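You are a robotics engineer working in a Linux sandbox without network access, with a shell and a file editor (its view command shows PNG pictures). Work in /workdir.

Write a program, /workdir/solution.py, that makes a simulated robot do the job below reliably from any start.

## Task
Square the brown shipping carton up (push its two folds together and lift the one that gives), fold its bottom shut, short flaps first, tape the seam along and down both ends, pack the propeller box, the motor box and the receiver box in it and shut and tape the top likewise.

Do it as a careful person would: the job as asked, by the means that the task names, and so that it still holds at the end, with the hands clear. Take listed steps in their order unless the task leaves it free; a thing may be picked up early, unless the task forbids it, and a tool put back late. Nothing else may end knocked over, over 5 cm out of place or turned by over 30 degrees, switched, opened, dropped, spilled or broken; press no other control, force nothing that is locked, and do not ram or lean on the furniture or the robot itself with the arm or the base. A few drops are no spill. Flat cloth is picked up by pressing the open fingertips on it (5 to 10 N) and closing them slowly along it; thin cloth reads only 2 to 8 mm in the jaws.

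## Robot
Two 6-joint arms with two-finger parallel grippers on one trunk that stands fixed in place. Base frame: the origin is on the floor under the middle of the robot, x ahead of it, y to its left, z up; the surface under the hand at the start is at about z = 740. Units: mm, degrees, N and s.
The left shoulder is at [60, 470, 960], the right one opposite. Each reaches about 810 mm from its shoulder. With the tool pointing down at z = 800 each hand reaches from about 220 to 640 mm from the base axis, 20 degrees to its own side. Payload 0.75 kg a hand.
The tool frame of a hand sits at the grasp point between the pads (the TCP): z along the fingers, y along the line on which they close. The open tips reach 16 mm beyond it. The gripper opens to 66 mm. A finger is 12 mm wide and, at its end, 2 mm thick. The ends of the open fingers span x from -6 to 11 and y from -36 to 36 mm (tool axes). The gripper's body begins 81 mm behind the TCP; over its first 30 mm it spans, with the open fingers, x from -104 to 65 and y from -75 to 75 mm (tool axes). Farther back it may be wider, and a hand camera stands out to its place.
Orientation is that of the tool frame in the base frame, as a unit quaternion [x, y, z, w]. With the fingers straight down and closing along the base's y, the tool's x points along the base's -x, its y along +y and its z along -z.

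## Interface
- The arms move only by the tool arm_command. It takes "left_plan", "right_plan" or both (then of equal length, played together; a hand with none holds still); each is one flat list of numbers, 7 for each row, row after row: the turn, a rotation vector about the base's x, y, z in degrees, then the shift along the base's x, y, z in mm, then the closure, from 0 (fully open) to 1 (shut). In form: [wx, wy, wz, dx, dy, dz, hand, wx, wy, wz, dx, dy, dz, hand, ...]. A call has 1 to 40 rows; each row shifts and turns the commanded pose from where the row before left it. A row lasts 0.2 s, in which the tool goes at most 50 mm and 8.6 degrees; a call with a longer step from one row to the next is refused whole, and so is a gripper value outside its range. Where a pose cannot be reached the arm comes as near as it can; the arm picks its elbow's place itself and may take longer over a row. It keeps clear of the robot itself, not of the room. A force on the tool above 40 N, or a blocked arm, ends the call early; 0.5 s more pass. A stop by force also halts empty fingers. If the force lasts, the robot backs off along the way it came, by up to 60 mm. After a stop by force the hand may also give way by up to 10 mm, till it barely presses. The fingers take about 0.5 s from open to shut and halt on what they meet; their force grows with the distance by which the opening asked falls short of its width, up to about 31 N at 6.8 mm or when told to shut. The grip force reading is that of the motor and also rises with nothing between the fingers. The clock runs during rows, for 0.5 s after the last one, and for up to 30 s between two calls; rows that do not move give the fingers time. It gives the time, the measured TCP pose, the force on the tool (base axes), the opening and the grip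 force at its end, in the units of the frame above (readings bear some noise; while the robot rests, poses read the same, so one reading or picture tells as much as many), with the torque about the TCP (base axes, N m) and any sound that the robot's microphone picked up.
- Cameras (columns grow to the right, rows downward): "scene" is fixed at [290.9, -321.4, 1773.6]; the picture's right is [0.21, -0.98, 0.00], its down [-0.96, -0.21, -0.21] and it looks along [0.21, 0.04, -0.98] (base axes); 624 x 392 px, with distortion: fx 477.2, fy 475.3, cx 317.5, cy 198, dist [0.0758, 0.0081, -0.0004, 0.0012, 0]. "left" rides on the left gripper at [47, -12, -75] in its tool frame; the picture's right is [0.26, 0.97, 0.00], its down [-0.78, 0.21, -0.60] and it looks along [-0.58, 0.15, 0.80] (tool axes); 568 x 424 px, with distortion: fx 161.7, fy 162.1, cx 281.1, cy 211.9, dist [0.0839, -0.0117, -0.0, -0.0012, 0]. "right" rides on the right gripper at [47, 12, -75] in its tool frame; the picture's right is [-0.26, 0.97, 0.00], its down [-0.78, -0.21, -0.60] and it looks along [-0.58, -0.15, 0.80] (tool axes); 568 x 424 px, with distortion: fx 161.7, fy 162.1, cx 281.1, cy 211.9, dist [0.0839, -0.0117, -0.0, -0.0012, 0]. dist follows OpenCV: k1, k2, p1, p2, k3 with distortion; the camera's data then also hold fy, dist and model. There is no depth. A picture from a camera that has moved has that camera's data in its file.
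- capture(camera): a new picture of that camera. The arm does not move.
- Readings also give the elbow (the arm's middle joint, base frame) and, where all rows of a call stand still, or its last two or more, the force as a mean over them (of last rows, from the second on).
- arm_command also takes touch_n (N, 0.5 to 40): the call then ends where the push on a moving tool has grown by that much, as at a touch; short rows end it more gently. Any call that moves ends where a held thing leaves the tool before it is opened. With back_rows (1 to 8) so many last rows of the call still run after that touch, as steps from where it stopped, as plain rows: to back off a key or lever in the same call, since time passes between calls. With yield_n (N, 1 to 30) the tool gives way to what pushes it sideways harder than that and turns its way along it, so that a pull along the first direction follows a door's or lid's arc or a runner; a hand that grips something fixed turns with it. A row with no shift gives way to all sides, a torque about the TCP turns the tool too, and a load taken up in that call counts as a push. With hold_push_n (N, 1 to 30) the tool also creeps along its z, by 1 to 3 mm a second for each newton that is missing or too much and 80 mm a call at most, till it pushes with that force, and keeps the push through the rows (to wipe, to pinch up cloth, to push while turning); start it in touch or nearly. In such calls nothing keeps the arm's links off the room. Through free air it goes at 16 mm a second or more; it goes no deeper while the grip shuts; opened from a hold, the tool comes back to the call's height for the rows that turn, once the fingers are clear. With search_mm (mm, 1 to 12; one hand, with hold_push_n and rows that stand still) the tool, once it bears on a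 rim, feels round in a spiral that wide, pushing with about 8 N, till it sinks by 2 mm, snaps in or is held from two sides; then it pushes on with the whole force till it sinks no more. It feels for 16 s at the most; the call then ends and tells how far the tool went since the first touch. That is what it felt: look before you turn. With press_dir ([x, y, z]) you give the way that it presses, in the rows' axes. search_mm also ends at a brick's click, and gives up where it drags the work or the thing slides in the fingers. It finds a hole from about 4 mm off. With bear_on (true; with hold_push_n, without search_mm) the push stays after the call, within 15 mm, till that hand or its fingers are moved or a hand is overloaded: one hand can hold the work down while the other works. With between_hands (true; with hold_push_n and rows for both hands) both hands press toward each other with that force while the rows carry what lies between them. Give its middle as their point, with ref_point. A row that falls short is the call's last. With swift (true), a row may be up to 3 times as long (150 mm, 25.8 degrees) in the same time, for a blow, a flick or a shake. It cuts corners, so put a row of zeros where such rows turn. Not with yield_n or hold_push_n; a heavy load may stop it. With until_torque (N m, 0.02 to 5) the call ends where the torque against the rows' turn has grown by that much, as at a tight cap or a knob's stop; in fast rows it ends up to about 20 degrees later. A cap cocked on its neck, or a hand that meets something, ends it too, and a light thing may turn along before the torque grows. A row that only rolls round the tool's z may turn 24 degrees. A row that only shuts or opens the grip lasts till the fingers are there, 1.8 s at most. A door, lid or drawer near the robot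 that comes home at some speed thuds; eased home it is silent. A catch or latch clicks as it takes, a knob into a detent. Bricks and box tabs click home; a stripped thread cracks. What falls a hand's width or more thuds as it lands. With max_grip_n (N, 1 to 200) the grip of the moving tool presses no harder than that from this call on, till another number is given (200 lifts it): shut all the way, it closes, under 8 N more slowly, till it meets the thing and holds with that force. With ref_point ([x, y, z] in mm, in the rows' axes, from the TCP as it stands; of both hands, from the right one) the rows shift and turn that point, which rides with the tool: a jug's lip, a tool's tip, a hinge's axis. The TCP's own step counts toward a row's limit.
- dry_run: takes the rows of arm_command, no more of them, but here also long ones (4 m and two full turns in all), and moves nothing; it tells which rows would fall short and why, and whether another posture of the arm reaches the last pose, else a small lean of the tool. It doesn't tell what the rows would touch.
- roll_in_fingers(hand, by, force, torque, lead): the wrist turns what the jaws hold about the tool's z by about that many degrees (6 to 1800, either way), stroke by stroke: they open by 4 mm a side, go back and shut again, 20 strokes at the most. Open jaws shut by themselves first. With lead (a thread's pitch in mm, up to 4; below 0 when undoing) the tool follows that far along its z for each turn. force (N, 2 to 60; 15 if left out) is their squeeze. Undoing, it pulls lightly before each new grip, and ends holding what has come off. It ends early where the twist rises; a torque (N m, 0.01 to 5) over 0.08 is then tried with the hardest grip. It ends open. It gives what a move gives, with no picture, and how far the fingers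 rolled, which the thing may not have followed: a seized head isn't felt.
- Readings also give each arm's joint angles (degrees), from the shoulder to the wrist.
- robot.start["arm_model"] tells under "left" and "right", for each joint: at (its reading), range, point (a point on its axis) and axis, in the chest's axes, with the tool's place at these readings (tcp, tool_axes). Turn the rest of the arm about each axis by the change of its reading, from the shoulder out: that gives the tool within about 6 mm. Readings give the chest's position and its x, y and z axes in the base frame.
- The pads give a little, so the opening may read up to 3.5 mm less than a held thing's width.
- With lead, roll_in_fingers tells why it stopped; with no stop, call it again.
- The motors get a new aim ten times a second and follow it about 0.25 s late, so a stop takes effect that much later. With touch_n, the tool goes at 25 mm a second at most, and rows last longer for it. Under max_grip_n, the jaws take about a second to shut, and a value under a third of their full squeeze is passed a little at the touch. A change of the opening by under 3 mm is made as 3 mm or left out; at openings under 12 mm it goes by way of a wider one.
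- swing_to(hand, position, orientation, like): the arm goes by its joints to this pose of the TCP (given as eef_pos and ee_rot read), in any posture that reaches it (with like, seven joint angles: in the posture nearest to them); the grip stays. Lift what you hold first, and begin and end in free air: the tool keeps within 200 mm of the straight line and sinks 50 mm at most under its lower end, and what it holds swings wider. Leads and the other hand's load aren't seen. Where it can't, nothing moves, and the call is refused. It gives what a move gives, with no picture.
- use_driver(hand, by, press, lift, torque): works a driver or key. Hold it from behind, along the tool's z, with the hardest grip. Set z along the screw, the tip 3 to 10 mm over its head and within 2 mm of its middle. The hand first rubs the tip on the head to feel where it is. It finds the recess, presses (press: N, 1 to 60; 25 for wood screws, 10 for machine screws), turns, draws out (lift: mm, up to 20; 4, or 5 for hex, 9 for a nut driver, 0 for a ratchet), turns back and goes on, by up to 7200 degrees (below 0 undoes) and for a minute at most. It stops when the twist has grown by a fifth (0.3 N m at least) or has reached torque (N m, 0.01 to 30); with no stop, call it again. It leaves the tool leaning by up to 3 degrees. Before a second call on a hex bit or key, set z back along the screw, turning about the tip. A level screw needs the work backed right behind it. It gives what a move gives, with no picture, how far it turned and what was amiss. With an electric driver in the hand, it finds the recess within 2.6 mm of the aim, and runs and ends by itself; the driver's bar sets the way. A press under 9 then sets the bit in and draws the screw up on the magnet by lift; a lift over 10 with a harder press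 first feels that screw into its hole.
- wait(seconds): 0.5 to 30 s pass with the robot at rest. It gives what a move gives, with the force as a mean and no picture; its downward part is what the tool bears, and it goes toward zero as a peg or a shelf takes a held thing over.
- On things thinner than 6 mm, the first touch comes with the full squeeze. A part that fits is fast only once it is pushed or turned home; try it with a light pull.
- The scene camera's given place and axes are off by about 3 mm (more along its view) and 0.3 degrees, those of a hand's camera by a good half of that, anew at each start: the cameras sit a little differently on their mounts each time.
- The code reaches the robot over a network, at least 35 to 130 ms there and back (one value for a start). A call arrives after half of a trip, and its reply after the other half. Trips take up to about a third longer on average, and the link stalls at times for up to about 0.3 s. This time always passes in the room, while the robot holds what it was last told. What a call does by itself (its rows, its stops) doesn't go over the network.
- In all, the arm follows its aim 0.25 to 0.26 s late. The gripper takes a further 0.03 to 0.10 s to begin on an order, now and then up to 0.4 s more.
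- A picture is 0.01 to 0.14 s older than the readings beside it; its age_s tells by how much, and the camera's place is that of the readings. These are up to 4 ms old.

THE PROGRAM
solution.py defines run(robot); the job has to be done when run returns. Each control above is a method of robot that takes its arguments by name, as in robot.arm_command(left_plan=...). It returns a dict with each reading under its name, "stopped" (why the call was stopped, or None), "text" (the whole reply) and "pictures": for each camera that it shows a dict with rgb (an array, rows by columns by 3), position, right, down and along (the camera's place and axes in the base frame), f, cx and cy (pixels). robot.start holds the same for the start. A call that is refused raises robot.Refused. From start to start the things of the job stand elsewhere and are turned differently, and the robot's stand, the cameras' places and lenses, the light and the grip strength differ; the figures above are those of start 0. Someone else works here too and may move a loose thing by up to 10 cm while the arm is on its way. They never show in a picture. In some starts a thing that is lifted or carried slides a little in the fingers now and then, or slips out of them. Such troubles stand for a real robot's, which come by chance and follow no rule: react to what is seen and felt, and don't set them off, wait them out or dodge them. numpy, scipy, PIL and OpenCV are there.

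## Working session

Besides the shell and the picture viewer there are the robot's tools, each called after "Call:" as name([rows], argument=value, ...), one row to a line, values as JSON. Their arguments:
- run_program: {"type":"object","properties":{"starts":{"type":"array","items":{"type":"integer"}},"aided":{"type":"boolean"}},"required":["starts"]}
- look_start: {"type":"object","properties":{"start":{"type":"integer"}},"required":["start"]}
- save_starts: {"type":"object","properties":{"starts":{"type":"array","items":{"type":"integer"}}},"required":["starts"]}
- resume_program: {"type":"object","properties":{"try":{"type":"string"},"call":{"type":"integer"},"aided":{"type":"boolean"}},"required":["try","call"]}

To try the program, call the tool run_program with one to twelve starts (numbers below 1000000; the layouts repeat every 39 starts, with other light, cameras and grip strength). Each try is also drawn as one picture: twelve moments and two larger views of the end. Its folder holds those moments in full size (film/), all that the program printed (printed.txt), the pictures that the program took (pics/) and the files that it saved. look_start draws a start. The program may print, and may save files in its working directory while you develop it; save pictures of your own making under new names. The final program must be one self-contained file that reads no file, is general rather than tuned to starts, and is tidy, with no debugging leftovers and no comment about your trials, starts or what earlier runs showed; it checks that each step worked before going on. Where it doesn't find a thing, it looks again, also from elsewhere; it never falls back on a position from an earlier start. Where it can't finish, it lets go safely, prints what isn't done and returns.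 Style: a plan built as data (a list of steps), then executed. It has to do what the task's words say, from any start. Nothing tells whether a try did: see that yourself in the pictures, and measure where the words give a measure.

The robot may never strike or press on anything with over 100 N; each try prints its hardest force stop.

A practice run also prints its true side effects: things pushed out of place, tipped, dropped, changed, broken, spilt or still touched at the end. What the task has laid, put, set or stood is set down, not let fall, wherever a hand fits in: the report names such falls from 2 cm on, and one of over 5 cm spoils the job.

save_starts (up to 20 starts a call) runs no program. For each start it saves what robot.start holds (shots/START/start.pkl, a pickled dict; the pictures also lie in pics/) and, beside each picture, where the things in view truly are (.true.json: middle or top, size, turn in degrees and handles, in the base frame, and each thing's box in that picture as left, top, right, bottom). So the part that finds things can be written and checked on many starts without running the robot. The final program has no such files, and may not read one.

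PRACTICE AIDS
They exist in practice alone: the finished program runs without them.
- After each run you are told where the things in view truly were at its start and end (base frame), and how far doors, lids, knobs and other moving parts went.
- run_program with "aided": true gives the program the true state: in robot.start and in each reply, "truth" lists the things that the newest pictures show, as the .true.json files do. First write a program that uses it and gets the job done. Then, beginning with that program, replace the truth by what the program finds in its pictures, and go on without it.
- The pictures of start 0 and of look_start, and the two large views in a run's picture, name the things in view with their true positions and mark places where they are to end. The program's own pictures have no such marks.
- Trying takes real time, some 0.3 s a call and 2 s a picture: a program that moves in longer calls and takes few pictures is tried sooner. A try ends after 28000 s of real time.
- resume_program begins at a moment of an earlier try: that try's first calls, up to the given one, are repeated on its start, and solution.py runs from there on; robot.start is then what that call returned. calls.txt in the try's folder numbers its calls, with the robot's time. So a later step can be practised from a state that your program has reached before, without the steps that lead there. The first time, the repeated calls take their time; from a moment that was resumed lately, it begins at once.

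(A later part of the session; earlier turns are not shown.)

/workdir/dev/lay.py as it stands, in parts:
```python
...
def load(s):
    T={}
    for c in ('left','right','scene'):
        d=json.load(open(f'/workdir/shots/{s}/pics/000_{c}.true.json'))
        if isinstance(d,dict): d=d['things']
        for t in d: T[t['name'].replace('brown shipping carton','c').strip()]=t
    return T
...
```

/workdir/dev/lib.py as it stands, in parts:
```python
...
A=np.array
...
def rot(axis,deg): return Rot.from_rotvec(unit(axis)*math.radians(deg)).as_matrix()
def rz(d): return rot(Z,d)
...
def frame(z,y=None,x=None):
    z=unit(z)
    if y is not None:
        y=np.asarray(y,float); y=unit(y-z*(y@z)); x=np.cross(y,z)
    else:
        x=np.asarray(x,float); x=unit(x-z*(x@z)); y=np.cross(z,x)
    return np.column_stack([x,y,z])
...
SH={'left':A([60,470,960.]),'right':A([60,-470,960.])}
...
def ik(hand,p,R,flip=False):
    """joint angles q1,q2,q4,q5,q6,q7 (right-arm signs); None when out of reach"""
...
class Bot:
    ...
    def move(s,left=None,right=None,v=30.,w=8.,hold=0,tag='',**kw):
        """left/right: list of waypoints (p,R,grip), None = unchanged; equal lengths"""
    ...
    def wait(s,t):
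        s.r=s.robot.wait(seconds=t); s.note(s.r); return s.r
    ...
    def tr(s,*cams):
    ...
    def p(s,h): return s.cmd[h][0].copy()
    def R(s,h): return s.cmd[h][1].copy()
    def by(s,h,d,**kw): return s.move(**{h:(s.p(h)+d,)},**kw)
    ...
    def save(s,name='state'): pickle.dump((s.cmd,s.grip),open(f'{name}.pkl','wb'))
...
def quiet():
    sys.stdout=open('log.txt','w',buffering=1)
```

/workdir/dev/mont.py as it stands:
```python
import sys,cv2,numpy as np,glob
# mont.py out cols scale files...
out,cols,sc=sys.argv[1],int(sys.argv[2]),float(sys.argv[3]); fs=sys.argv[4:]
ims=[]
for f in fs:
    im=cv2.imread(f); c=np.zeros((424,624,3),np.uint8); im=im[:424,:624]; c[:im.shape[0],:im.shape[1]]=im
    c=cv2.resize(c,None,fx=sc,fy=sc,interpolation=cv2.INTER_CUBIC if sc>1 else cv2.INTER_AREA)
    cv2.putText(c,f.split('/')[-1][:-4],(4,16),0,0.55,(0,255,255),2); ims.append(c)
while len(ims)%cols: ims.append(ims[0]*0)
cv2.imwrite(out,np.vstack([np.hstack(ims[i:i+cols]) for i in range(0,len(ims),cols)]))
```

View /workdir/v/a.png

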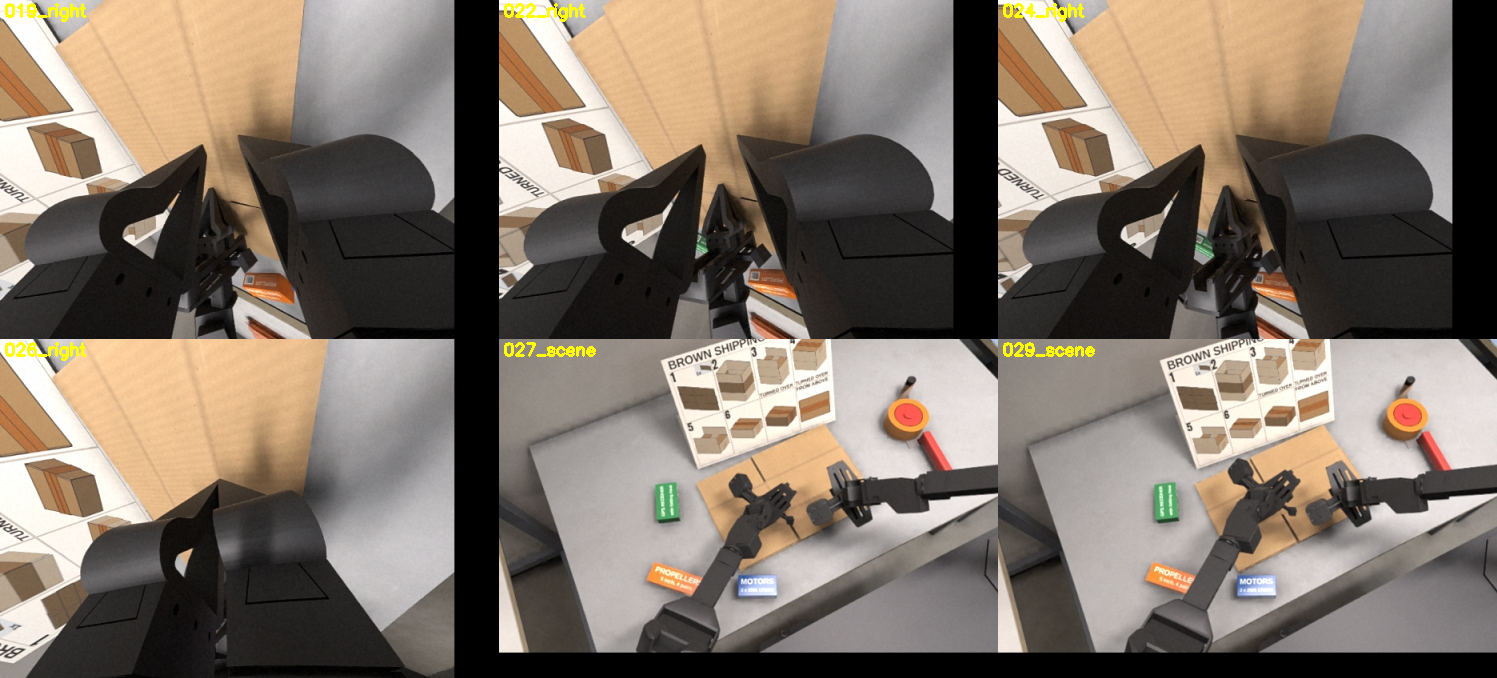

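```bash
cd /workdir; cat > solution.py <<'EOF'
import sys; sys.path.insert(0,'/workdir/dev')
from lib import *
cs=lambda a:(math.cos(math.radians(a)),math.sin(math.radians(a)))
def run(robot):
    quiet(); b=Bot(robot)
    u=rz(-94)@X; n=np.cross(Z,u); c=A([496,-22,0.])
    P=lambda a,d,z: c+a*u+d*n+z*Z
    k,s=cs(25)
    RR=frame(n*s-Z*k,y=-n)
    w=66; g=0
    tip=lambda p,R,w: p-R[:,2]*16-R[:,1]*w/2
    RL=frame(u*0.6+n*0.3-Z*0.74,x=[-1,0,0])
    b.move(left=(P(68,-25,880),RL,1),right=(tip(P(165,-160,880),RR,w),RR,g),tag=None)
    b.move(left=(P(68,-25,775),),right=(tip(P(170,-143,755),RR,w),),tag=None)
    b.move(left=(P(68,-25,738),),right=(tip(P(170,-140,733),RR,w),),v=3,tag=None)
    b.by('right',Z*5,v=3,tag=None)
    b.move(right=(None,None,.6),hold=3,tag=None)
    b.by('right',Z*40+n*15,v=4); b.tr('right')
    c=A([501,-24,0.]); u=rz(-92)@X; n=np.cross(Z,u)
    F=lambda a,r,f: P(a,-51-r*cs(f)[0],752+r*cs(f)[1])
    for f,r in ((30,80),(40,78),(50,72),(60,62),(65,52)):
        b.move(right=(tip(F(170,r,f),RR,27)+Z*(10 if f<55 else 4)+n*12,),v=5); b.tr('right')
    b.move(right=(F(170,66,65)+n*8,None,1),hold=3); b.tr('right','scene'); b.save()
    b.move(right=(None,None,0),hold=3); b.by('right',-n*25+Z*40); b.tr('right','scene')
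    b.wait(10); b.tr('scene')
EOF
```

```text
(no output)
```

Call:
run_program(starts=[25], aided=true)

```text
start 25: the program ran to its end; ended at 35 s after 26 calls; force stops 0; side effects: spares carton back is still touched; picture: runs/019_start25/film.png
truly, at the start (base frame, mm): brown shipping carton middle [496.0, -22.0, 742.0], turned -94.0 degrees; propeller box middle [405.0, 236.0, 757.0], turned -135.0 degrees; brown shipping carton inside top [452.0, -19.0, 828.0], turned -94.0 degrees; motor box middle [308.0, 76.0, 760.0], turned -116.0 degrees; receiver box middle [609.0, 184.0, 755.0], turned -19.0 degrees; brown shipping carton left bottom flap middle [409.0, 19.0, 749.0], turned to 0.0 degrees (shut 90.0, open 0.0); brown shipping carton front bottom flap middle [402.0, -16.0, 742.0], turned to 0.0 degrees (shut 90.0, open 0.0); brown shipping carton left wall middle [498.0, 13.0, 749.0], turned to 2.0 degrees (shut 90.0, open 0.0); brown shipping carton back bottom flap middle [391.0, -185.0, 752.0], turned to 0.0 degrees (shut 90.0, open 0.0); brown shipping carton back wall middle [485.0, -192.0, 752.0], turned to 178.0 degrees (shut 90.0, open 0.0); brown shipping carton left top flap middle [588.0, 7.0, 749.0], turned to 0.0 degrees (shut 90.0, open 0.0); brown shipping carton front top flap middle [590.0, -29.0, 742.0], turned to 0.0 degrees (shut 90.0, open 0.0)
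truly, at the end (base frame, mm): brown shipping carton middle [502.0, -14.0, 742.0], turned -84.0 degrees; propeller box middle [405.0, 236.0, 757.0], turned -135.0 degrees; brown shipping carton inside top [458.0, -19.0, 828.0], turned -84.0 degrees; motor box middle [308.0, 76.0, 760.0], turned -116.0 degrees; receiver box middle [609.0, 184.0, 755.0], turned -19.0 degrees; brown shipping carton back bottom flap middle [432.0, -192.0, 771.0], turned to -26.4 degrees (shut 90.0, open 0.0); brown shipping carton front bottom flap middle [409.0, -24.0, 742.0], turned to 0.1 degrees (shut 90.0, open 0.0); brown shipping carton left wall middle [499.0, 21.0, 749.0], turned to 2.0 degrees (shut 90.0, open 0.0); brown shipping carton back wall middle [520.0, -183.0, 752.0], turned to 178.0 degrees (shut 90.0, open 0.0); brown shipping carton right bottom flap middle [435.0, -227.0, 745.0], turned to 0.0 degrees (shut 90.0, open 0.0); brown shipping carton left bottom flap middle [409.0, 11.0, 749.0], turned to 0.0 degrees (shut 90.0, open 0.0); brown shipping carton front top flap middle [596.0, -4.0, 742.0], turned to 0.2 degrees (shut 90.0, open 0.0); brown shipping carton left top flap middle [588.0, 30.0, 749.0], turned to 0.0 degrees (shut 90.0, open 0.0); brown shipping carton back top flap middle [614.0, -173.0, 753.0], turned to -1.4 degrees (shut 90.0, open 0.0); leaflet middle [764.0, -138.0, 873.0], turned -91.0 degrees; red tape gun middle [499.0, -507.0, 769.0], turned -9.0 degrees
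truly, parts that move: brown shipping carton left bottom flap turns from 90 (shut) to 0 (open) degrees: 0 at the start, 0 to 0 on the way, 0 at the end; brown shipping carton front bottom flap turns from 90 (shut) to 0 (open) degrees: 0 at the start, 0 to 0.1 on the way, 0.1 at the end; brown shipping carton left wall turns from 90 (shut) to 0 (open) degrees: 2 at the start, 2 to 2 on the way, 2 at the end; brown shipping carton back bottom flap turns from 90 (shut) to 0 (open) degrees: 0 at the start, -54.8 to 0 on the way, -26.4 at the end; brown shipping carton back wall turns from 90 (shut) to 0 (open) degrees: 178 at the start, 178 to 178 on the way, 178 at the end; brown shipping carton left top flap turns from 90 (shut) to 0 (open) degrees: 0 at the start, 0 to 0 on the way, 0 at the end; brown shipping carton front top flap turns from 90 (shut) to 0 (open) degrees: 0 at the start, 0 to 0.2 on the way, 0.2 at the end; brown shipping carton back top flap turns from 90 (shut) to 0 (open) degrees: 0 at the start, -1.6 to 0 on the way, -1.4 at the end
```

```bash
cd /workdir; dev/L; d=$(ls -d runs/*|tail -1); python3 dev/mont.py v/a.png 3 .8 $(ls $d/pics/*.png | grep -v /000 |tail -7|head -6); tail -10 $d/calls.txt
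```

```text
/workdir/runs/019_start25
[13.0]   
    r p[ 368.4 -190.5  792.4] e[-14.1  -6.  -14. ] er[-1.5  3.4  0.3] F[ -2.6   1.7 -13.6] T[220 -80  90] w27.3 g2.4
    truth [502.0, -24.0, 742.0] -92.0 0 BBF=-17.7 fBF=0.1 LBF=0.0 RBF=-0.0 BTF=0.0 fTF=0.1 LTF=0.0 BW=178.0 LW=2.0
[14.4]   
    r p[ 377.7 -194.2  808.9] e[-14.6  -3.7 -13.3] er[-1.3  3.4  0.2] F[ -1.7   1.6 -11.5] T[220 -60 120] w27.3 g2.0
    truth [501.0, -22.0, 742.0] -90.0 0 BBF=-27.4 fBF=0.1 LBF=0.0 RBF=-0.0 BTF=0.0 fTF=0.2 LTF=0.0 BW=178.0 LW=2.0
[15.7]   
    r p[ 387.2 -195.6  818.1] e[-14.6  -4.8 -14.2] er[-1.4  3.5  0.3] F[ -1.6   0.8 -11.6] T[220 -90 130] w27.3 g2.6
    truth [500.0, -21.0, 742.0] -89.0 0 BBF=-34.7 fBF=0.1 LBF=0.0 RBF=-0.0 BTF=-0.0 fTF=0.2 LTF=0.0 BW=178.0 LW=2.0
[16.9]   
    r p[ 400.7 -194.6  827.8] e[-14.6  -3.3  -9.6] er[-1.2  3.4  0.5] F[-7.1 -3.1 -4.9] T[120 -50  80] w27.7 g3.1
    truth [502.0, -18.0, 742.0] -87.0 0 BBF=-42.8 fBF=0.1 LBF=0.0 RBF=-0.0 BTF=-1.3 fTF=0.2 LTF=0.0 BW=178.0 LW=2.0
[18.3]   
    r p[ 414.9 -192.4  828.3] e[-15.7  -0.6  -1.6] er[-0.6  2.6  0.9] F[-12.3  -7.1   3.7] T[-270  110  -40] w27.7 g3.0
    truth [503.0, -15.0, 742.0] -85.0 0 BBF=-47.9 fBF=0.1 LBF=0.0 RBF=-0.0 BTF=-1.5 fTF=0.2 LTF=0.0 BW=178.0 LW=2.0
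[19.5]   
    r p[ 425.  -191.1  822.3] e[-14.6   1.1  -1. ] er[-0.5  2.6  1. ] F[-11.2  -6.    2.9] T[-200  150  -40] w27.7 g3.0
    truth [503.0, -15.0, 742.0] -85.0 0 BBF=-51.1 fBF=0.1 LBF=0.0 RBF=-0.0 BTF=-1.5 fTF=0.2 LTF=0.0 BW=178.0 LW=2.0
[20.9]   
    r p[ 422.7 -191.5  819.8] e[-1.5 -0.1  8. ] er[-0.3  1.1  1.4] F[-2.8  0.4 12.8] T[-380 -270  -40] w4.7 g23.1
    truth [503.0, -14.0, 742.0] -84.0 0 BBF=-54.8 fBF=0.1 LBF=0.0 RBF=0.0 BTF=-1.6 fTF=0.2 LTF=0.0 BW=178.0 LW=2.0
[22.8]   
    r p[ 421.4 -193.4  815.4] e[-2.8 -2.   3.6] er[0.4 1.6 0.4] F[-0.5  1.1  3.4] T[-200    0  -20] w65.9 g0.3
[23.8]   
    r p[ 397.  -191.8  847.4] e[-2.2 -1.3 -4.4] er[-0.2  2.   0.2] F[ 6.4  6.5 -5.6] T[ 150 -120  100] w65.9 g0.0
    truth [503.0, -14.0, 742.0] -84.0 0 BBF=-26.4 fBF=0.1 LBF=0.0 RBF=0.0 BTF=-1.6 fTF=0.2 LTF=0.0 BW=178.0 LW=2.0
    truth [502.0, -14.0, 742.0] -84.0 0 BBF=-26.4 fBF=0.1 LBF=0.0 RBF=0.0 BTF=-1.4 fTF=0.2 LTF=0.0 BW=178.0 LW=2.0
17 19.6 s capture
18 20.9 s arm_command
19 21.0 s capture
20 21.1 s capture
21 22.8 s arm_command
22 23.8 s arm_command
23 23.8 s capture
24 23.9 s capture
25 34.5 s wait
26 34.6 s capture
```

View /workdir/v/a.png

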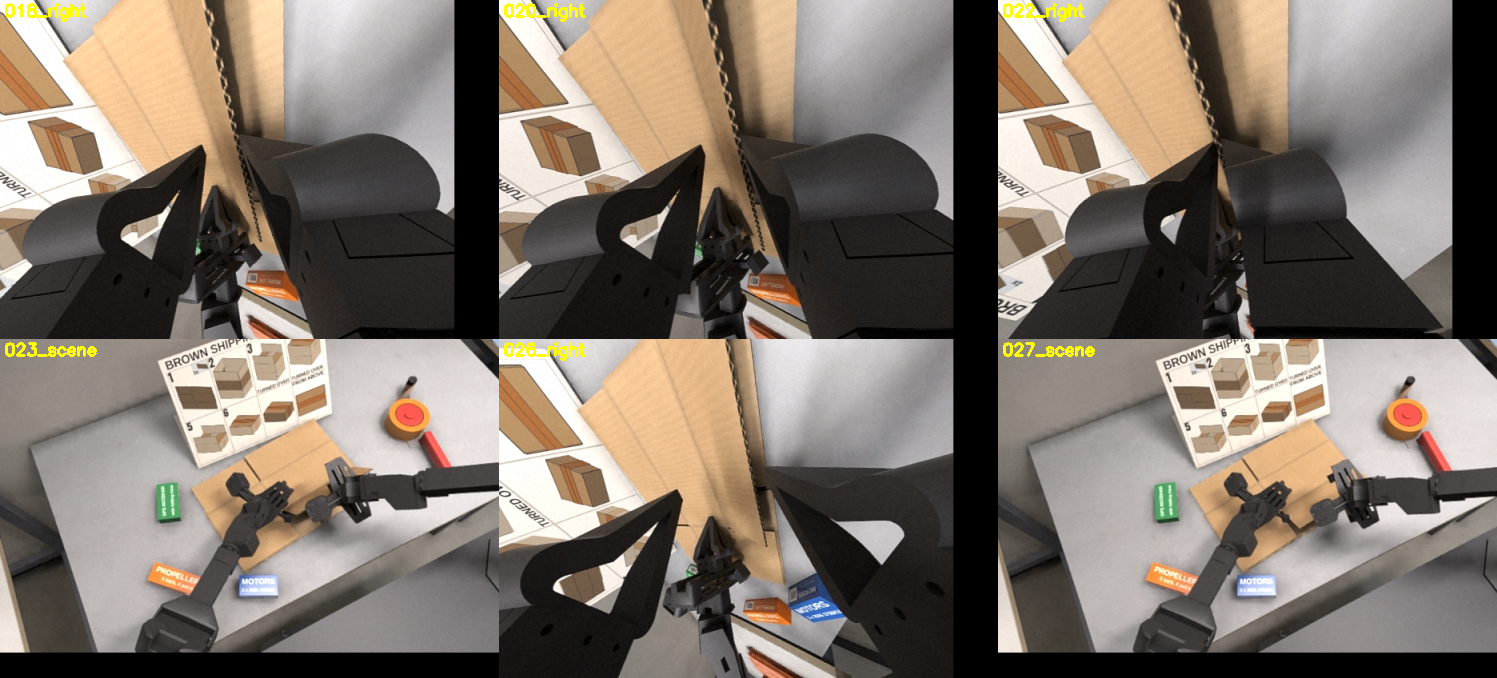

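```bash
cd /workdir
cat >> dev/lib.py <<'EOF'
cs=lambda a:(math.cos(math.radians(a)),math.sin(math.radians(a)))
def boxpts(x,y,z,step=14):
    g=[np.linspace(a,b,max(2,int(abs(b-a)/step)+2)) for a,b in (x,y,z)]
    P=np.stack(np.meshgrid(*g,indexing='ij'),-1).reshape(-1,3)
    m=np.zeros(len(P),bool)
    for i in range(3): m|=(P[:,i]==g[i][0])|(P[:,i]==g[i][-1])
    return P[m]
def handpts(h,w=0):
    P=[]; sg=-1 if h=='left' else 1
    for s in (1,-1):
        for z in np.linspace(16,-60,9):
            t=2+.45*(16-z); hw=6+.29*(16-z)
            P+=[[x,s*(w/2+y),z] for x in (-hw,0,hw) for y in (0,t)]
        P+=list(boxpts((-28,28),(s*w/2,s*(w/2+36)),(-60,-81)))
    P+=list(boxpts((-35,35),(-78,78),(-81,-105)))+list(boxpts((-104,-55),(-22,22),(-100,-145)))+list(boxpts((-60,-30),(-20,20),(-105,-140)))
    P+=list(boxpts((35,65),(sg*12-15,sg*12+15),(-65,-100)))+list(boxpts((-32,32),(-35,35),(-105,-215)))
    return A(P)
def world(h,p,R,w=0): return p+handpts(h,w)@R.T
from scipy.spatial import cKDTree
def gap(a,b): return cKDTree(a).query(b)[0].min()
def qq(h,p,R):
    q=ik(h,A(p,float),R); return None if q is None else np.round(q).astype(int)
EOF
cat > /tmp/t.py <<'EOF'
import sys; sys.path.insert(0,'/workdir/dev')
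from lib import *
cmd,grip=pickle.load(open('/workdir/runs/019_start25/state.pkl','rb'))
u=rz(-84)@X; n=np.cross(Z,u); c=A([503,-14,0.]); P=lambda a,d,z: c+a*u+d*n+z*Z
pr,Rr=cmd['right']; print((pr-c)@u,(pr-c)@n,pr); WR=world('right',pr,Rr,4)
for lu,ln in ((.6,.35),(.5,.5),(.4,.6),(.3,.6),(.6,.5)):
  for xx in (-n,u,-u,n):
    R=frame(u*lu+n*ln-Z*math.sqrt(1-lu*lu-ln*ln),x=xx); p=P(85,-122,743)-R[:,2]*14; W=world('left',p,R)
    print(lu,ln,xx,qq('left',p,R),'gap %.0f'%gap(W,WR),'minz',np.sort(W[200:,2])[0].round(),'minx',W[:,0].min().round())
EOF
python3 /tmp/t.py
```

```text
168.2153621673504 -96.89663695385792 [ 424.2 -191.4  811.8]
0.6 0.35 [-1.  -0.1  0. ] [ -62   56   71   33   11 -106] gap 8 minz 752.0 minx 265.0
0.6 0.35 [ 0.1 -1.   0. ] [ -62   56   71   33   11 -180] gap 25 minz 758.0 minx 260.0
0.6 0.35 [-0.1  1.  -0. ] [-62  56  71  33  11   0] gap 15 minz 753.0 minx 260.0
0.6 0.35 [ 1.   0.1 -0. ] [-62  56  71  33  11  74] gap 8 minz 752.0 minx 229.0
0.5 0.5 [-1.  -0.1  0. ] [ -66   58   67   57   23 -129] gap 10 minz 751.0 minx 235.0
0.5 0.5 [ 0.1 -1.   0. ] [-66  58  67  57  23 160] gap 12 minz 751.0 minx 230.0
0.5 0.5 [-0.1  1.  -0. ] [-66  58  67  57  23 -20] gap 3 minz 751.0 minx 230.0
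0.5 0.5 [ 1.   0.1 -0. ] [-66  58  67  57  23  51] gap 10 minz 751.0 minx 215.0
0.4 0.6 [-1.  -0.1  0. ] [ -69   61   61   58   34 -128] gap 3 minz 752.0 minx 217.0
0.4 0.6 [ 0.1 -1.   0. ] [-69  61  61  58  34 161] gap 7 minz 747.0 minx 213.0
0.4 0.6 [-0.1  1.  -0. ] [-69  61  61  58  34 -19] gap 4 minz 747.0 minx 213.0
0.4 0.6 [ 1.   0.1 -0. ] [-69  61  61  58  34  52] gap 3 minz 752.0 minx 208.0
0.3 0.6 [-1.  -0.1  0. ] [ -70   65   51   47   44 -112] gap 3 minz 764.0 minx 219.0
0.3 0.6 [ 0.1 -1.   0. ] [-70  65  51  47  44 171] gap 5 minz 756.0 minx 217.0
0.3 0.6 [-0.1  1.  -0. ] [-70  65  51  47  44  -9] gap 1 minz 756.0 minx 217.0
0.3 0.6 [ 1.   0.1 -0. ] [-70  65  51  47  44  68] gap 3 minz 761.0 minx 208.0
0.6 0.5 [-1.  -0.1  0. ] [ -66   57   74   91   17 -167] gap 15 minz 736.0 minx 233.0
0.6 0.5 [ 0.1 -1.   0. ] [-66  57  74  91  17 128] gap 18 minz 737.0 minx 226.0
0.6 0.5 [-0.1  1.  -0. ] [-66  57  74  91  17 -52] gap 15 minz 737.0 minx 226.0
0.6 0.5 [ 1.   0.1 -0. ] [-66  57  74  91  17  13] gap 15 minz 736.0 minx 214.0
```

```bash
cd /workdir; cat > /tmp/t.py <<'EOF'
import sys; sys.path.insert(0,'/workdir/dev')
from lib import *
u=rz(-84)@X; n=np.cross(Z,u); c=A([503,-14,0.]); P=lambda a,d,z: c+a*u+d*n+z*Z
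F=lambda a,r,f: P(a,-51-r*cs(f)[0],752+r*cs(f)[1])
Rr=frame(n*cs(45)[0]-Z*cs(45)[1],y=-n)
for lu,ln in ((.6,.35),(.55,.45),(.7,.3),(.4,.5)):
  for xx in (-n,u,-u):
    R=frame(u*lu+n*ln-Z*math.sqrt(1-lu*lu-ln*ln),x=xx); p=P(80,-122,743)-R[:,2]*14; W=world('left',p,R)
    g=[round(gap(W,world('right',F(255,66,45)+170*(u*(cs(t)[0]-1)+Z*cs(t)[1]),Rr,4))) for t in (0,30,60,90)]
    print(lu,ln,xx,qq('left',p,R),'gap',g,'minz',np.sort(W[200:,2])[0].round(),'minx',W[:,0].min().round())
for t in (0,30,60,90,118): print(qq('right',F(255,66,45)+170*(u*(cs(t)[0]-1)+Z*cs(t)[1]),Rr))
EOF
python3 /tmp/t.py
```

```text
0.6 0.35 [-1.  -0.1  0. ] [ -62   55   73   35   10 -108] gap [60, 86, 99, 78] minz 752.0 minx 264.0
0.6 0.35 [ 0.1 -1.   0. ] [-62  55  73  35  10 178] gap [71, 98, 114, 85] minz 758.0 minx 259.0
0.6 0.35 [-0.1  1.  -0. ] [-62  55  73  35  10  -2] gap [56, 57, 74, 54] minz 753.0 minx 259.0
0.55 0.45 [-1.  -0.1  0. ] [ -65   56   72   59   16 -132] gap [54, 83, 98, 82] minz 749.0 minx 244.0
0.55 0.45 [ 0.1 -1.   0. ] [-65  56  72  59  16 157] gap [65, 92, 108, 76] minz 752.0 minx 238.0
0.55 0.45 [-0.1  1.  -0. ] [-65  56  72  59  16 -23] gap [47, 55, 65, 56] minz 752.0 minx 238.0
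0.7 0.3 [-1.  -0.1  0. ] [ -60   55   77 -163    2   89] gap [77, 99, 112, 85] minz 740.0 minx 273.0
0.7 0.3 [ 0.1 -1.   0. ] [ -60   55   77 -163    2   17] gap [84, 112, 130, 98] minz 742.0 minx 266.0
0.7 0.3 [-0.1  1.  -0. ] [ -60   55   77 -163    2 -163] gap [77, 73, 83, 58] minz 742.0 minx 266.0
0.4 0.5 [-1.  -0.1  0. ] [ -67   60   61   43   32 -112] gap [37, 70, 79, 44] minz 764.0 minx 237.0
0.4 0.5 [ 0.1 -1.   0. ] [-67  60  61  43  32 173] gap [51, 81, 77, 39] minz 762.0 minx 234.0
0.4 0.5 [-0.1  1.  -0. ] [-67  60  61  43  32  -7] gap [22, 38, 43, 39] minz 762.0 minx 234.0
[  37   23  133 -126   27   62]
[ 41   9 129 -84  24  20]
[ 50   6 117 -57  35  -4]
[ 58  15 100 -50  47  -8]
[ 64  28  83 -49  53  -7]
```

```bash
cd /workdir; cat > solution.py <<'EOF'
import sys; sys.path.insert(0,'/workdir/dev')
from lib import *
def run(robot):
    quiet(); b=Bot(robot); b.grip['left']=1
    b.cmd['left']=(b.p('left')-A([3.8,-2.9,19.6]),b.R('left')); b.cmd['right']=(b.p('right')-A([-2,-1,-4]),b.R('right'))
    u=rz(-84)@X; n=np.cross(Z,u); c=A([503,-14,0.]); P=lambda a,d,z: c+a*u+d*n+z*Z
    F=lambda a,r,f: P(a,-51-r*cs(f)[0],752+r*cs(f)[1])
    Rr=frame(n*cs(42)[0]-Z*cs(42)[1],y=-n)
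    Rl=frame(u*.45+n*.5-Z*.74,x=-n); L=lambda d,z:P(80,d,z)-Rl[:,2]*14
    b.move(right=(F(255,130,30),Rr,.3),tag=None)
    b.move(left=[(b.p('left')+Z*70,),(L(-160,830),Rl),(L(-160,760),)])
    b.move(left=[(L(-122,757),),(L(-120,728),)],v=4); b.tr('left')
    b.move(right=(F(255,62,32),),v=10); b.tr('right')
    b.move(right=(None,None,1),hold=3); b.tr('right')
    p0=b.p('right')
    for t in (10,20,30,45,60):
        b.move(right=(p0+170*(u*(cs(t)[0]-1)+Z*cs(t)[1])+Z*8,),v=8); b.tr('right','scene')
    b.tr('left'); b.save()
EOF
```

```text
(no output)
```

Call:
resume_program(try="019_start25", call=24, aided=true)

```text
start 25: the program ran to its end; ended at 45 s after 24 calls; force stops 0; side effects: spares carton back bottom is still touched; picture: runs/020_start25/film.png
truly, at the start (base frame, mm): brown shipping carton middle [496.0, -22.0, 742.0], turned -94.0 degrees; propeller box middle [405.0, 236.0, 757.0], turned -135.0 degrees; brown shipping carton inside top [452.0, -19.0, 828.0], turned -94.0 degrees; motor box middle [308.0, 76.0, 760.0], turned -116.0 degrees; receiver box middle [609.0, 184.0, 755.0], turned -19.0 degrees; brown shipping carton left bottom flap middle [409.0, 19.0, 749.0], turned to 0.0 degrees (shut 90.0, open 0.0); brown shipping carton front bottom flap middle [402.0, -16.0, 742.0], turned to 0.0 degrees (shut 90.0, open 0.0); brown shipping carton left wall middle [498.0, 13.0, 749.0], turned to 2.0 degrees (shut 90.0, open 0.0); brown shipping carton back bottom flap middle [391.0, -185.0, 752.0], turned to 0.0 degrees (shut 90.0, open 0.0); brown shipping carton back wall middle [485.0, -192.0, 752.0], turned to 178.0 degrees (shut 90.0, open 0.0); brown shipping carton left top flap middle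 [588.0, 7.0, 749.0], turned to 0.0 degrees (shut 90.0, open 0.0); brown shipping carton front top flap middle [590.0, -29.0, 742.0], turned to 0.0 degrees (shut 90.0, open 0.0)
truly, at the end (base frame, mm): brown shipping carton middle [499.0, 5.0, 786.0], turned -82.0 degrees; propeller box middle [405.0, 236.0, 757.0], turned -135.0 degrees; brown shipping carton inside top [450.0, 31.0, 867.0], turned -82.0 degrees; motor box middle [303.0, 79.0, 760.0], turned -110.0 degrees; receiver box middle [609.0, 184.0, 755.0], turned -19.0 degrees; brown shipping carton right bottom flap middle [437.0, -195.0, 865.0], turned to 0.0 degrees (shut 90.0, open 0.0); brown shipping carton back bottom flap middle [435.0, -149.0, 883.0], turned to -38.2 degrees (shut 90.0, open 0.0); brown shipping carton front bottom flap middle [406.0, -8.0, 787.0], turned to 1.0 degrees (shut 90.0, open 0.0); brown shipping carton right wall middle [526.0, -182.0, 865.0], turned to 2.0 degrees (shut 90.0, open 0.0); brown shipping carton back wall middle [521.0, -147.0, 858.0], turned to 178.0 degrees (shut 90.0, open 0.0); brown shipping carton left bottom flap middle [405.0, 28.0, 780.0], turned to -0.8 degrees (shut 90.0, open 0.0); brown shipping carton left wall middle [494.0, 40.0, 779.0], turned to 2.0 degrees (shut 90.0, open 0.0); brown shipping carton right top flap middle [615.0, -169.0, 865.0], turned to 0.8 degrees (shut 90.0, open 0.0); brown shipping carton back top flap middle [614.0, -134.0, 859.0], turned to -1.0 degrees (shut 90.0, open 0.0); brown shipping carton front top flap middle [592.0, 19.0, 787.0], turned to 1.2 degrees (shut 90.0, open 0.0); brown shipping carton left top flap middle [583.0, 53.0, 780.0], turned to -1.1 degrees (shut 90.0, open 0.0)
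truly, parts that move: brown shipping carton left bottom flap turns from 90 (shut) to 0 (open) degrees: 0 at the start, -1.2 to 0 on the way, -0.8 at the end; brown shipping carton front bottom flap turns from 90 (shut) to 0 (open) degrees: 0 at the start, -2.4 to 1.3 on the way, 1 at the end; brown shipping carton left wall turns from 90 (shut) to 0 (open) degrees: 2 at the start, 2 to 12.8 on the way, 2 at the end; brown shipping carton back bottom flap turns from 90 (shut) to 0 (open) degrees: 0 at the start, -54.8 to 0 on the way, -38.2 at the end; brown shipping carton back wall turns from 90 (shut) to 0 (open) degrees: 178 at the start, 167.2 to 178 on the way, 178 at the end; brown shipping carton left top flap turns from 90 (shut) to 0 (open) degrees: 0 at the start, -1.1 to 0 on the way, -1.1 at the end; brown shipping carton front top flap turns from 90 (shut) to 0 (open) degrees: 0 at the start, 0 to 1.2 on the way, 1.2 at the end; brown shipping carton back top flap turns from 90 (shut) to 0 (open) degrees: 0 at the start, -1.6 to 0 on the way, -1 at the end
```

```bash
cd /workdir; dev/L; d=$(ls -d runs/*|tail -1); python3 dev/mont.py v/a.png 3 .8 $(ls $d/pics/*.png | grep -v /000 |head -3) $(ls $d/pics/*.png | grep -v /000 |tail -3); tail -3 $d/calls.txt
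```

```text
/workdir/runs/020_start25
[28.0]   
    l p[ 328.4 -106.2  767.8] e[-16.2  -1.4  -2.6] er[ 3.2  1.9 -1.2] F[-2.5 10.8  4.1] T[190  20 180] w0.0 g18.5
[32.2]   
    l p[ 368.4 -107.6  751.4] e[-16.  -7.  13.] er[ 1.9  1.  -1.5] F[-9.5 19.7 20.2] T[160 180  80] w0.0 g17.8
    truth BBF=-26.2 fBF=0.1 LBF=0.0 RBF=0.0 BTF=-1.2 fTF=0.2 LTF=0.0 BW=178.0 LW=2.0 RW=2.0
[34.2]   
    r p[ 421.8 -281.2  788.7] e[-4.8 -2.8  3.8] er[ 0.6 -0.3  0.4] F[-4.7 -0.3  3.4] T[ -20 -200 -120] w46.0 g0.0
    truth BBF=-26.2 fBF=0.1 LBF=0.0 RBF=0.0 BTF=-1.2 fTF=0.2 LTF=0.0 BW=178.0 LW=2.0 RW=2.0
[36.1]   
    r p[ 423.4 -281.3  788.9] e[-3.2 -2.9  4. ] er[ 1.7 -0.2 -0.7] F[-3.2 -2.5  3.4] T[ 340 -220   20] w3.5 g22.9
    truth BBF=-37.9 fBF=0.1 LBF=0.0 RBF=0.0 BTF=-1.1 fTF=0.8 LTF=-0.5 BW=178.0 LW=2.0 RW=2.0
[37.7]   
    r p[ 423.4 -279.1  820.1] e[-3.  -3.2 -2.3] er[ 1.2  0.3 -0.7] F[ 4.9  3.3 -9.5] T[  30 -400 -250] w2.7 g22.8
    truth BBF=-38.1 fBF=-1.4 LBF=0.0 RBF=0.0 BTF=-1.1 fTF=0.9 LTF=-0.5 RTF=0.8 BW=174.6 LW=5.4 RW=5.4
[39.4]   
    r p[ 421.3 -274.4  846.8] e[-4.3 -6.2 -4.2] er[ 0.9  0.6 -0.8] F[ 3.1  0.2 -8.9] T[ -30 -350 -280] w3.1 g23.3
    truth [494.0, -14.0, 750.0] -83.0 4 BBF=-38.2 fBF=-2.4 LBF=0.0 RBF=0.0 BTF=-1.1 fTF=0.9 LTF=-0.5 RTF=0.8 BW=167.5 LW=12.5 RW=12.5
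[40.9]   
    r p[ 420.  -261.8  872.4] e[-4.3 -6.  -5.5] er[-0.3  0.7  0.3] F[ 0.7  1.4 -7. ] T[-200 -210 -160] w2.7 g22.8
    truth [487.0, -3.0, 775.0] -83.0 11 BBF=-32.7 fBF=-1.7 LBF=0.0 RBF=0.0 BTF=-1.0 fTF=1.1 LTF=-0.6 RTF=0.8 BW=175.2 LW=4.8 RW=4.8
[42.8]   
    r p[ 423.1 -248.8  901.5] e[  1.7 -19.9 -11.6] er[-2.3  1.  -0.6] F[ 4.3 -4.5 -7.9] T[-190 -160  220] w3.1 g22.8
    truth BBF=-33.6 fBF=1.3 LBF=-1.2 RBF=0.0 BTF=-1.0 fTF=1.2 LTF=-0.8 BW=178.0 LW=2.0 RW=2.0
[44.7]   
    r p[ 428.2 -228.7  927.8] e[ 10.4 -34.8 -12.3] er[-4.2  0.9 -1.4] F[  0.1 -16.7 -10.5] T[  30 -640  950] w5.5 g22.9
    truth BBF=-38.2 fBF=1.0 LBF=-0.8 RBF=0.0 BTF=-1.0 fTF=1.2 LTF=-1.1 RTF=0.8 BW=178.0 LW=2.0 RW=2.0
    truth [499.0, 5.0, 786.0] -82.0 22 BBF=-38.2 fBF=1.0 LBF=-0.8 RBF=0.0 BTF=-1.0 fTF=1.2 LTF=-1.1 RTF=0.8 BW=178.0 LW=2.0 RW=2.0
46 44.7 s capture
47 44.8 s capture
48 44.9 s capture
```

View /workdir/v/a.png

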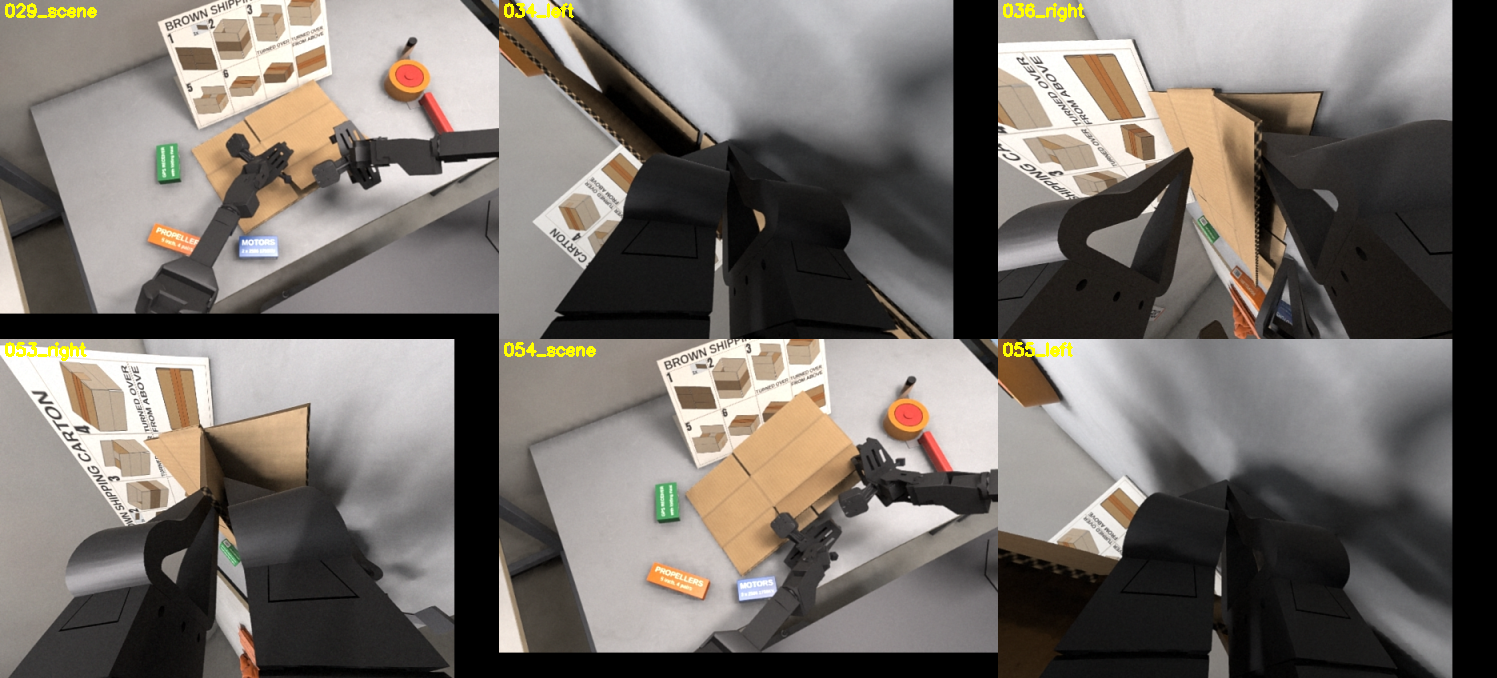

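```bash
cd /workdir
cat >> dev/lib.py <<'EOF'
def fk(h,q,jac=False):
    R1=rz(q[0]); R2=R1@rot(Y,q[1]); e=SH[h]+R2@A([59.5,0,300]); R3=R2@rot(Y,q[2]); w=e+R3[:,2]*FORE
    R4=R3@rz(q[3]); R5=R4@rot(Y,q[4]); R=R5@rz(q[5]); p=w+HAND*R[:,2]
    if not jac: return p,R
    ax=[Z,R1[:,1],R1[:,1],R3[:,2],R4[:,1],R[:,2]]; o=[SH[h],SH[h],e,w,w,w]
    return p,R,A([np.r_[np.cross(a,p-b)/1000,a] for a,b in zip(ax,o)]).T
EOF
cat > dev/fric.py <<'EOF'
import sys; sys.path.insert(0,'/workdir/dev')
from lib import *
from scipy.optimize import least_squares
np.set_printoptions(precision=2)
im=np.full((4*220,6*250,3),255,np.uint8); r=0
for s in (25,3):
    D=pickle.load(open(f'runs/016_start{s}/D.pkl','rb'))
    for h in SH:
        qm=A([ik(h,*d[h][1]) for d in D]); dq=np.diff(qm,axis=0)
        tau=A([fk(h,q,True)[2].T@np.r_[d[h][3],d[h][4]] for q,d in zip(qm,D)])[1:]
        lev=[]
        for d,q in zip(D,qm):
            p,R,J=fk(h,q,True); w=p-HAND*R[:,2]; rad=rz(q[0])@X
            lev.append([J[2],np.r_[0,(w-SH[h])@rad/1000,.3*math.sin(math.radians(q[1]+q[2])),0,0,0]])
        lev=A(lev)[1:]
        def err(x):
            qc=A([ik(h,d[h][0][0]+x[:3],d[h][0][1]@Rot.from_rotvec(np.radians(x[3:6])).as_matrix()) for d in D])
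            return (qm-qc)[1:]
        def f(x):
            e=err(x)-tau*x[6:12]-lev[:,0]*x[12:18]-lev[:,1]*x[18:24]
            return np.r_[e.ravel(),x[:3]*.01,x[12:]*.02]
        o=least_squares(f,np.zeros(24),loss='soft_l1',f_scale=.3); x=o.x
        res=o.fun[:tau.size].reshape(tau.shape)
        print(s,h,'t',x[:3],'E',x[3:6],'c',x[6:12],'\n   g',x[12:18],x[19:21],'res',res.std(0),'p0',(D[0][h][3],D[0][h][4]))
        for j in range(6):
            cv2.line(im,(j*250,r*220+110),(j*250+245,r*220+110),(200,200,200)); cv2.line(im,(j*250+125,r*220),(j*250+125,r*220+215),(200,200,200))
            for a,b_ in zip(dq[:,j],tau[:,j]/[1.5,4,3,.4,.6,.3][j]): cv2.circle(im,(int(j*250+125+np.arcsinh(a*2)*22),int(r*220+110-b_*70)),2,(0,0,200),-1)
        r+=1
cv2.imwrite('v/a.png',im)
EOF
python3 dev/fric.py | cut -c1-200
```

```text
25 left t [2.55 0.73 7.83] E [ 0.72 -0.98 -0.17] c [ 0.01  0.17  0.17  0.28 -0.04  1.56] 
   g [ 0.    1.37  2.04 -1.99 -2.52 -0.  ] [1.64 4.85] res [0.22 0.51 0.26 0.22 0.32 0.29] p0 ([-1.3, 0.0, 0.3], [-0.05, -0.03, 0.01])
25 right t [-0.73  0.32  7.73] E [-1.02 -0.53  0.09] c [-0.02 -0.06  0.19  0.56 -0.1   2.25] 
   g [ 0.   -4.16 -1.84 -3.6   1.08 -0.  ] [-2.17 -0.64] res [0.17 0.66 0.24 0.22 0.3  0.28] p0 ([0.0, 0.7, 0.2], [-0.03, 0.0, 0.03])
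3 left t [ 2.21 -1.3   7.85] E [ 1.02 -0.63 -0.03] c [-0.01  0.18  0.2   0.15 -0.08  2.63] 
   g [-0.   -5.    1.49 -2.86 -2.43 -0.  ] [-3.01  3.4 ] res [0.21 0.62 0.27 0.25 0.25 0.31] p0 ([-0.8, 0.7, -0.7], [0.0, -0.03, 0.02])
3 right t [ 2.68 -1.08  7.01] E [-0.66 -0.86 -0.04] c [ 0.26  0.04  0.21  0.1  -0.15 -2.14] 
   g [-0.    3.2  -0.39 -3.98 -2.64  0.  ] [3.55 2.07] res [0.32 0.66 0.26 0.25 0.37 0.43] p0 ([0.0, 0.2, 0.0], [0.03, -0.02, 0.02])
```

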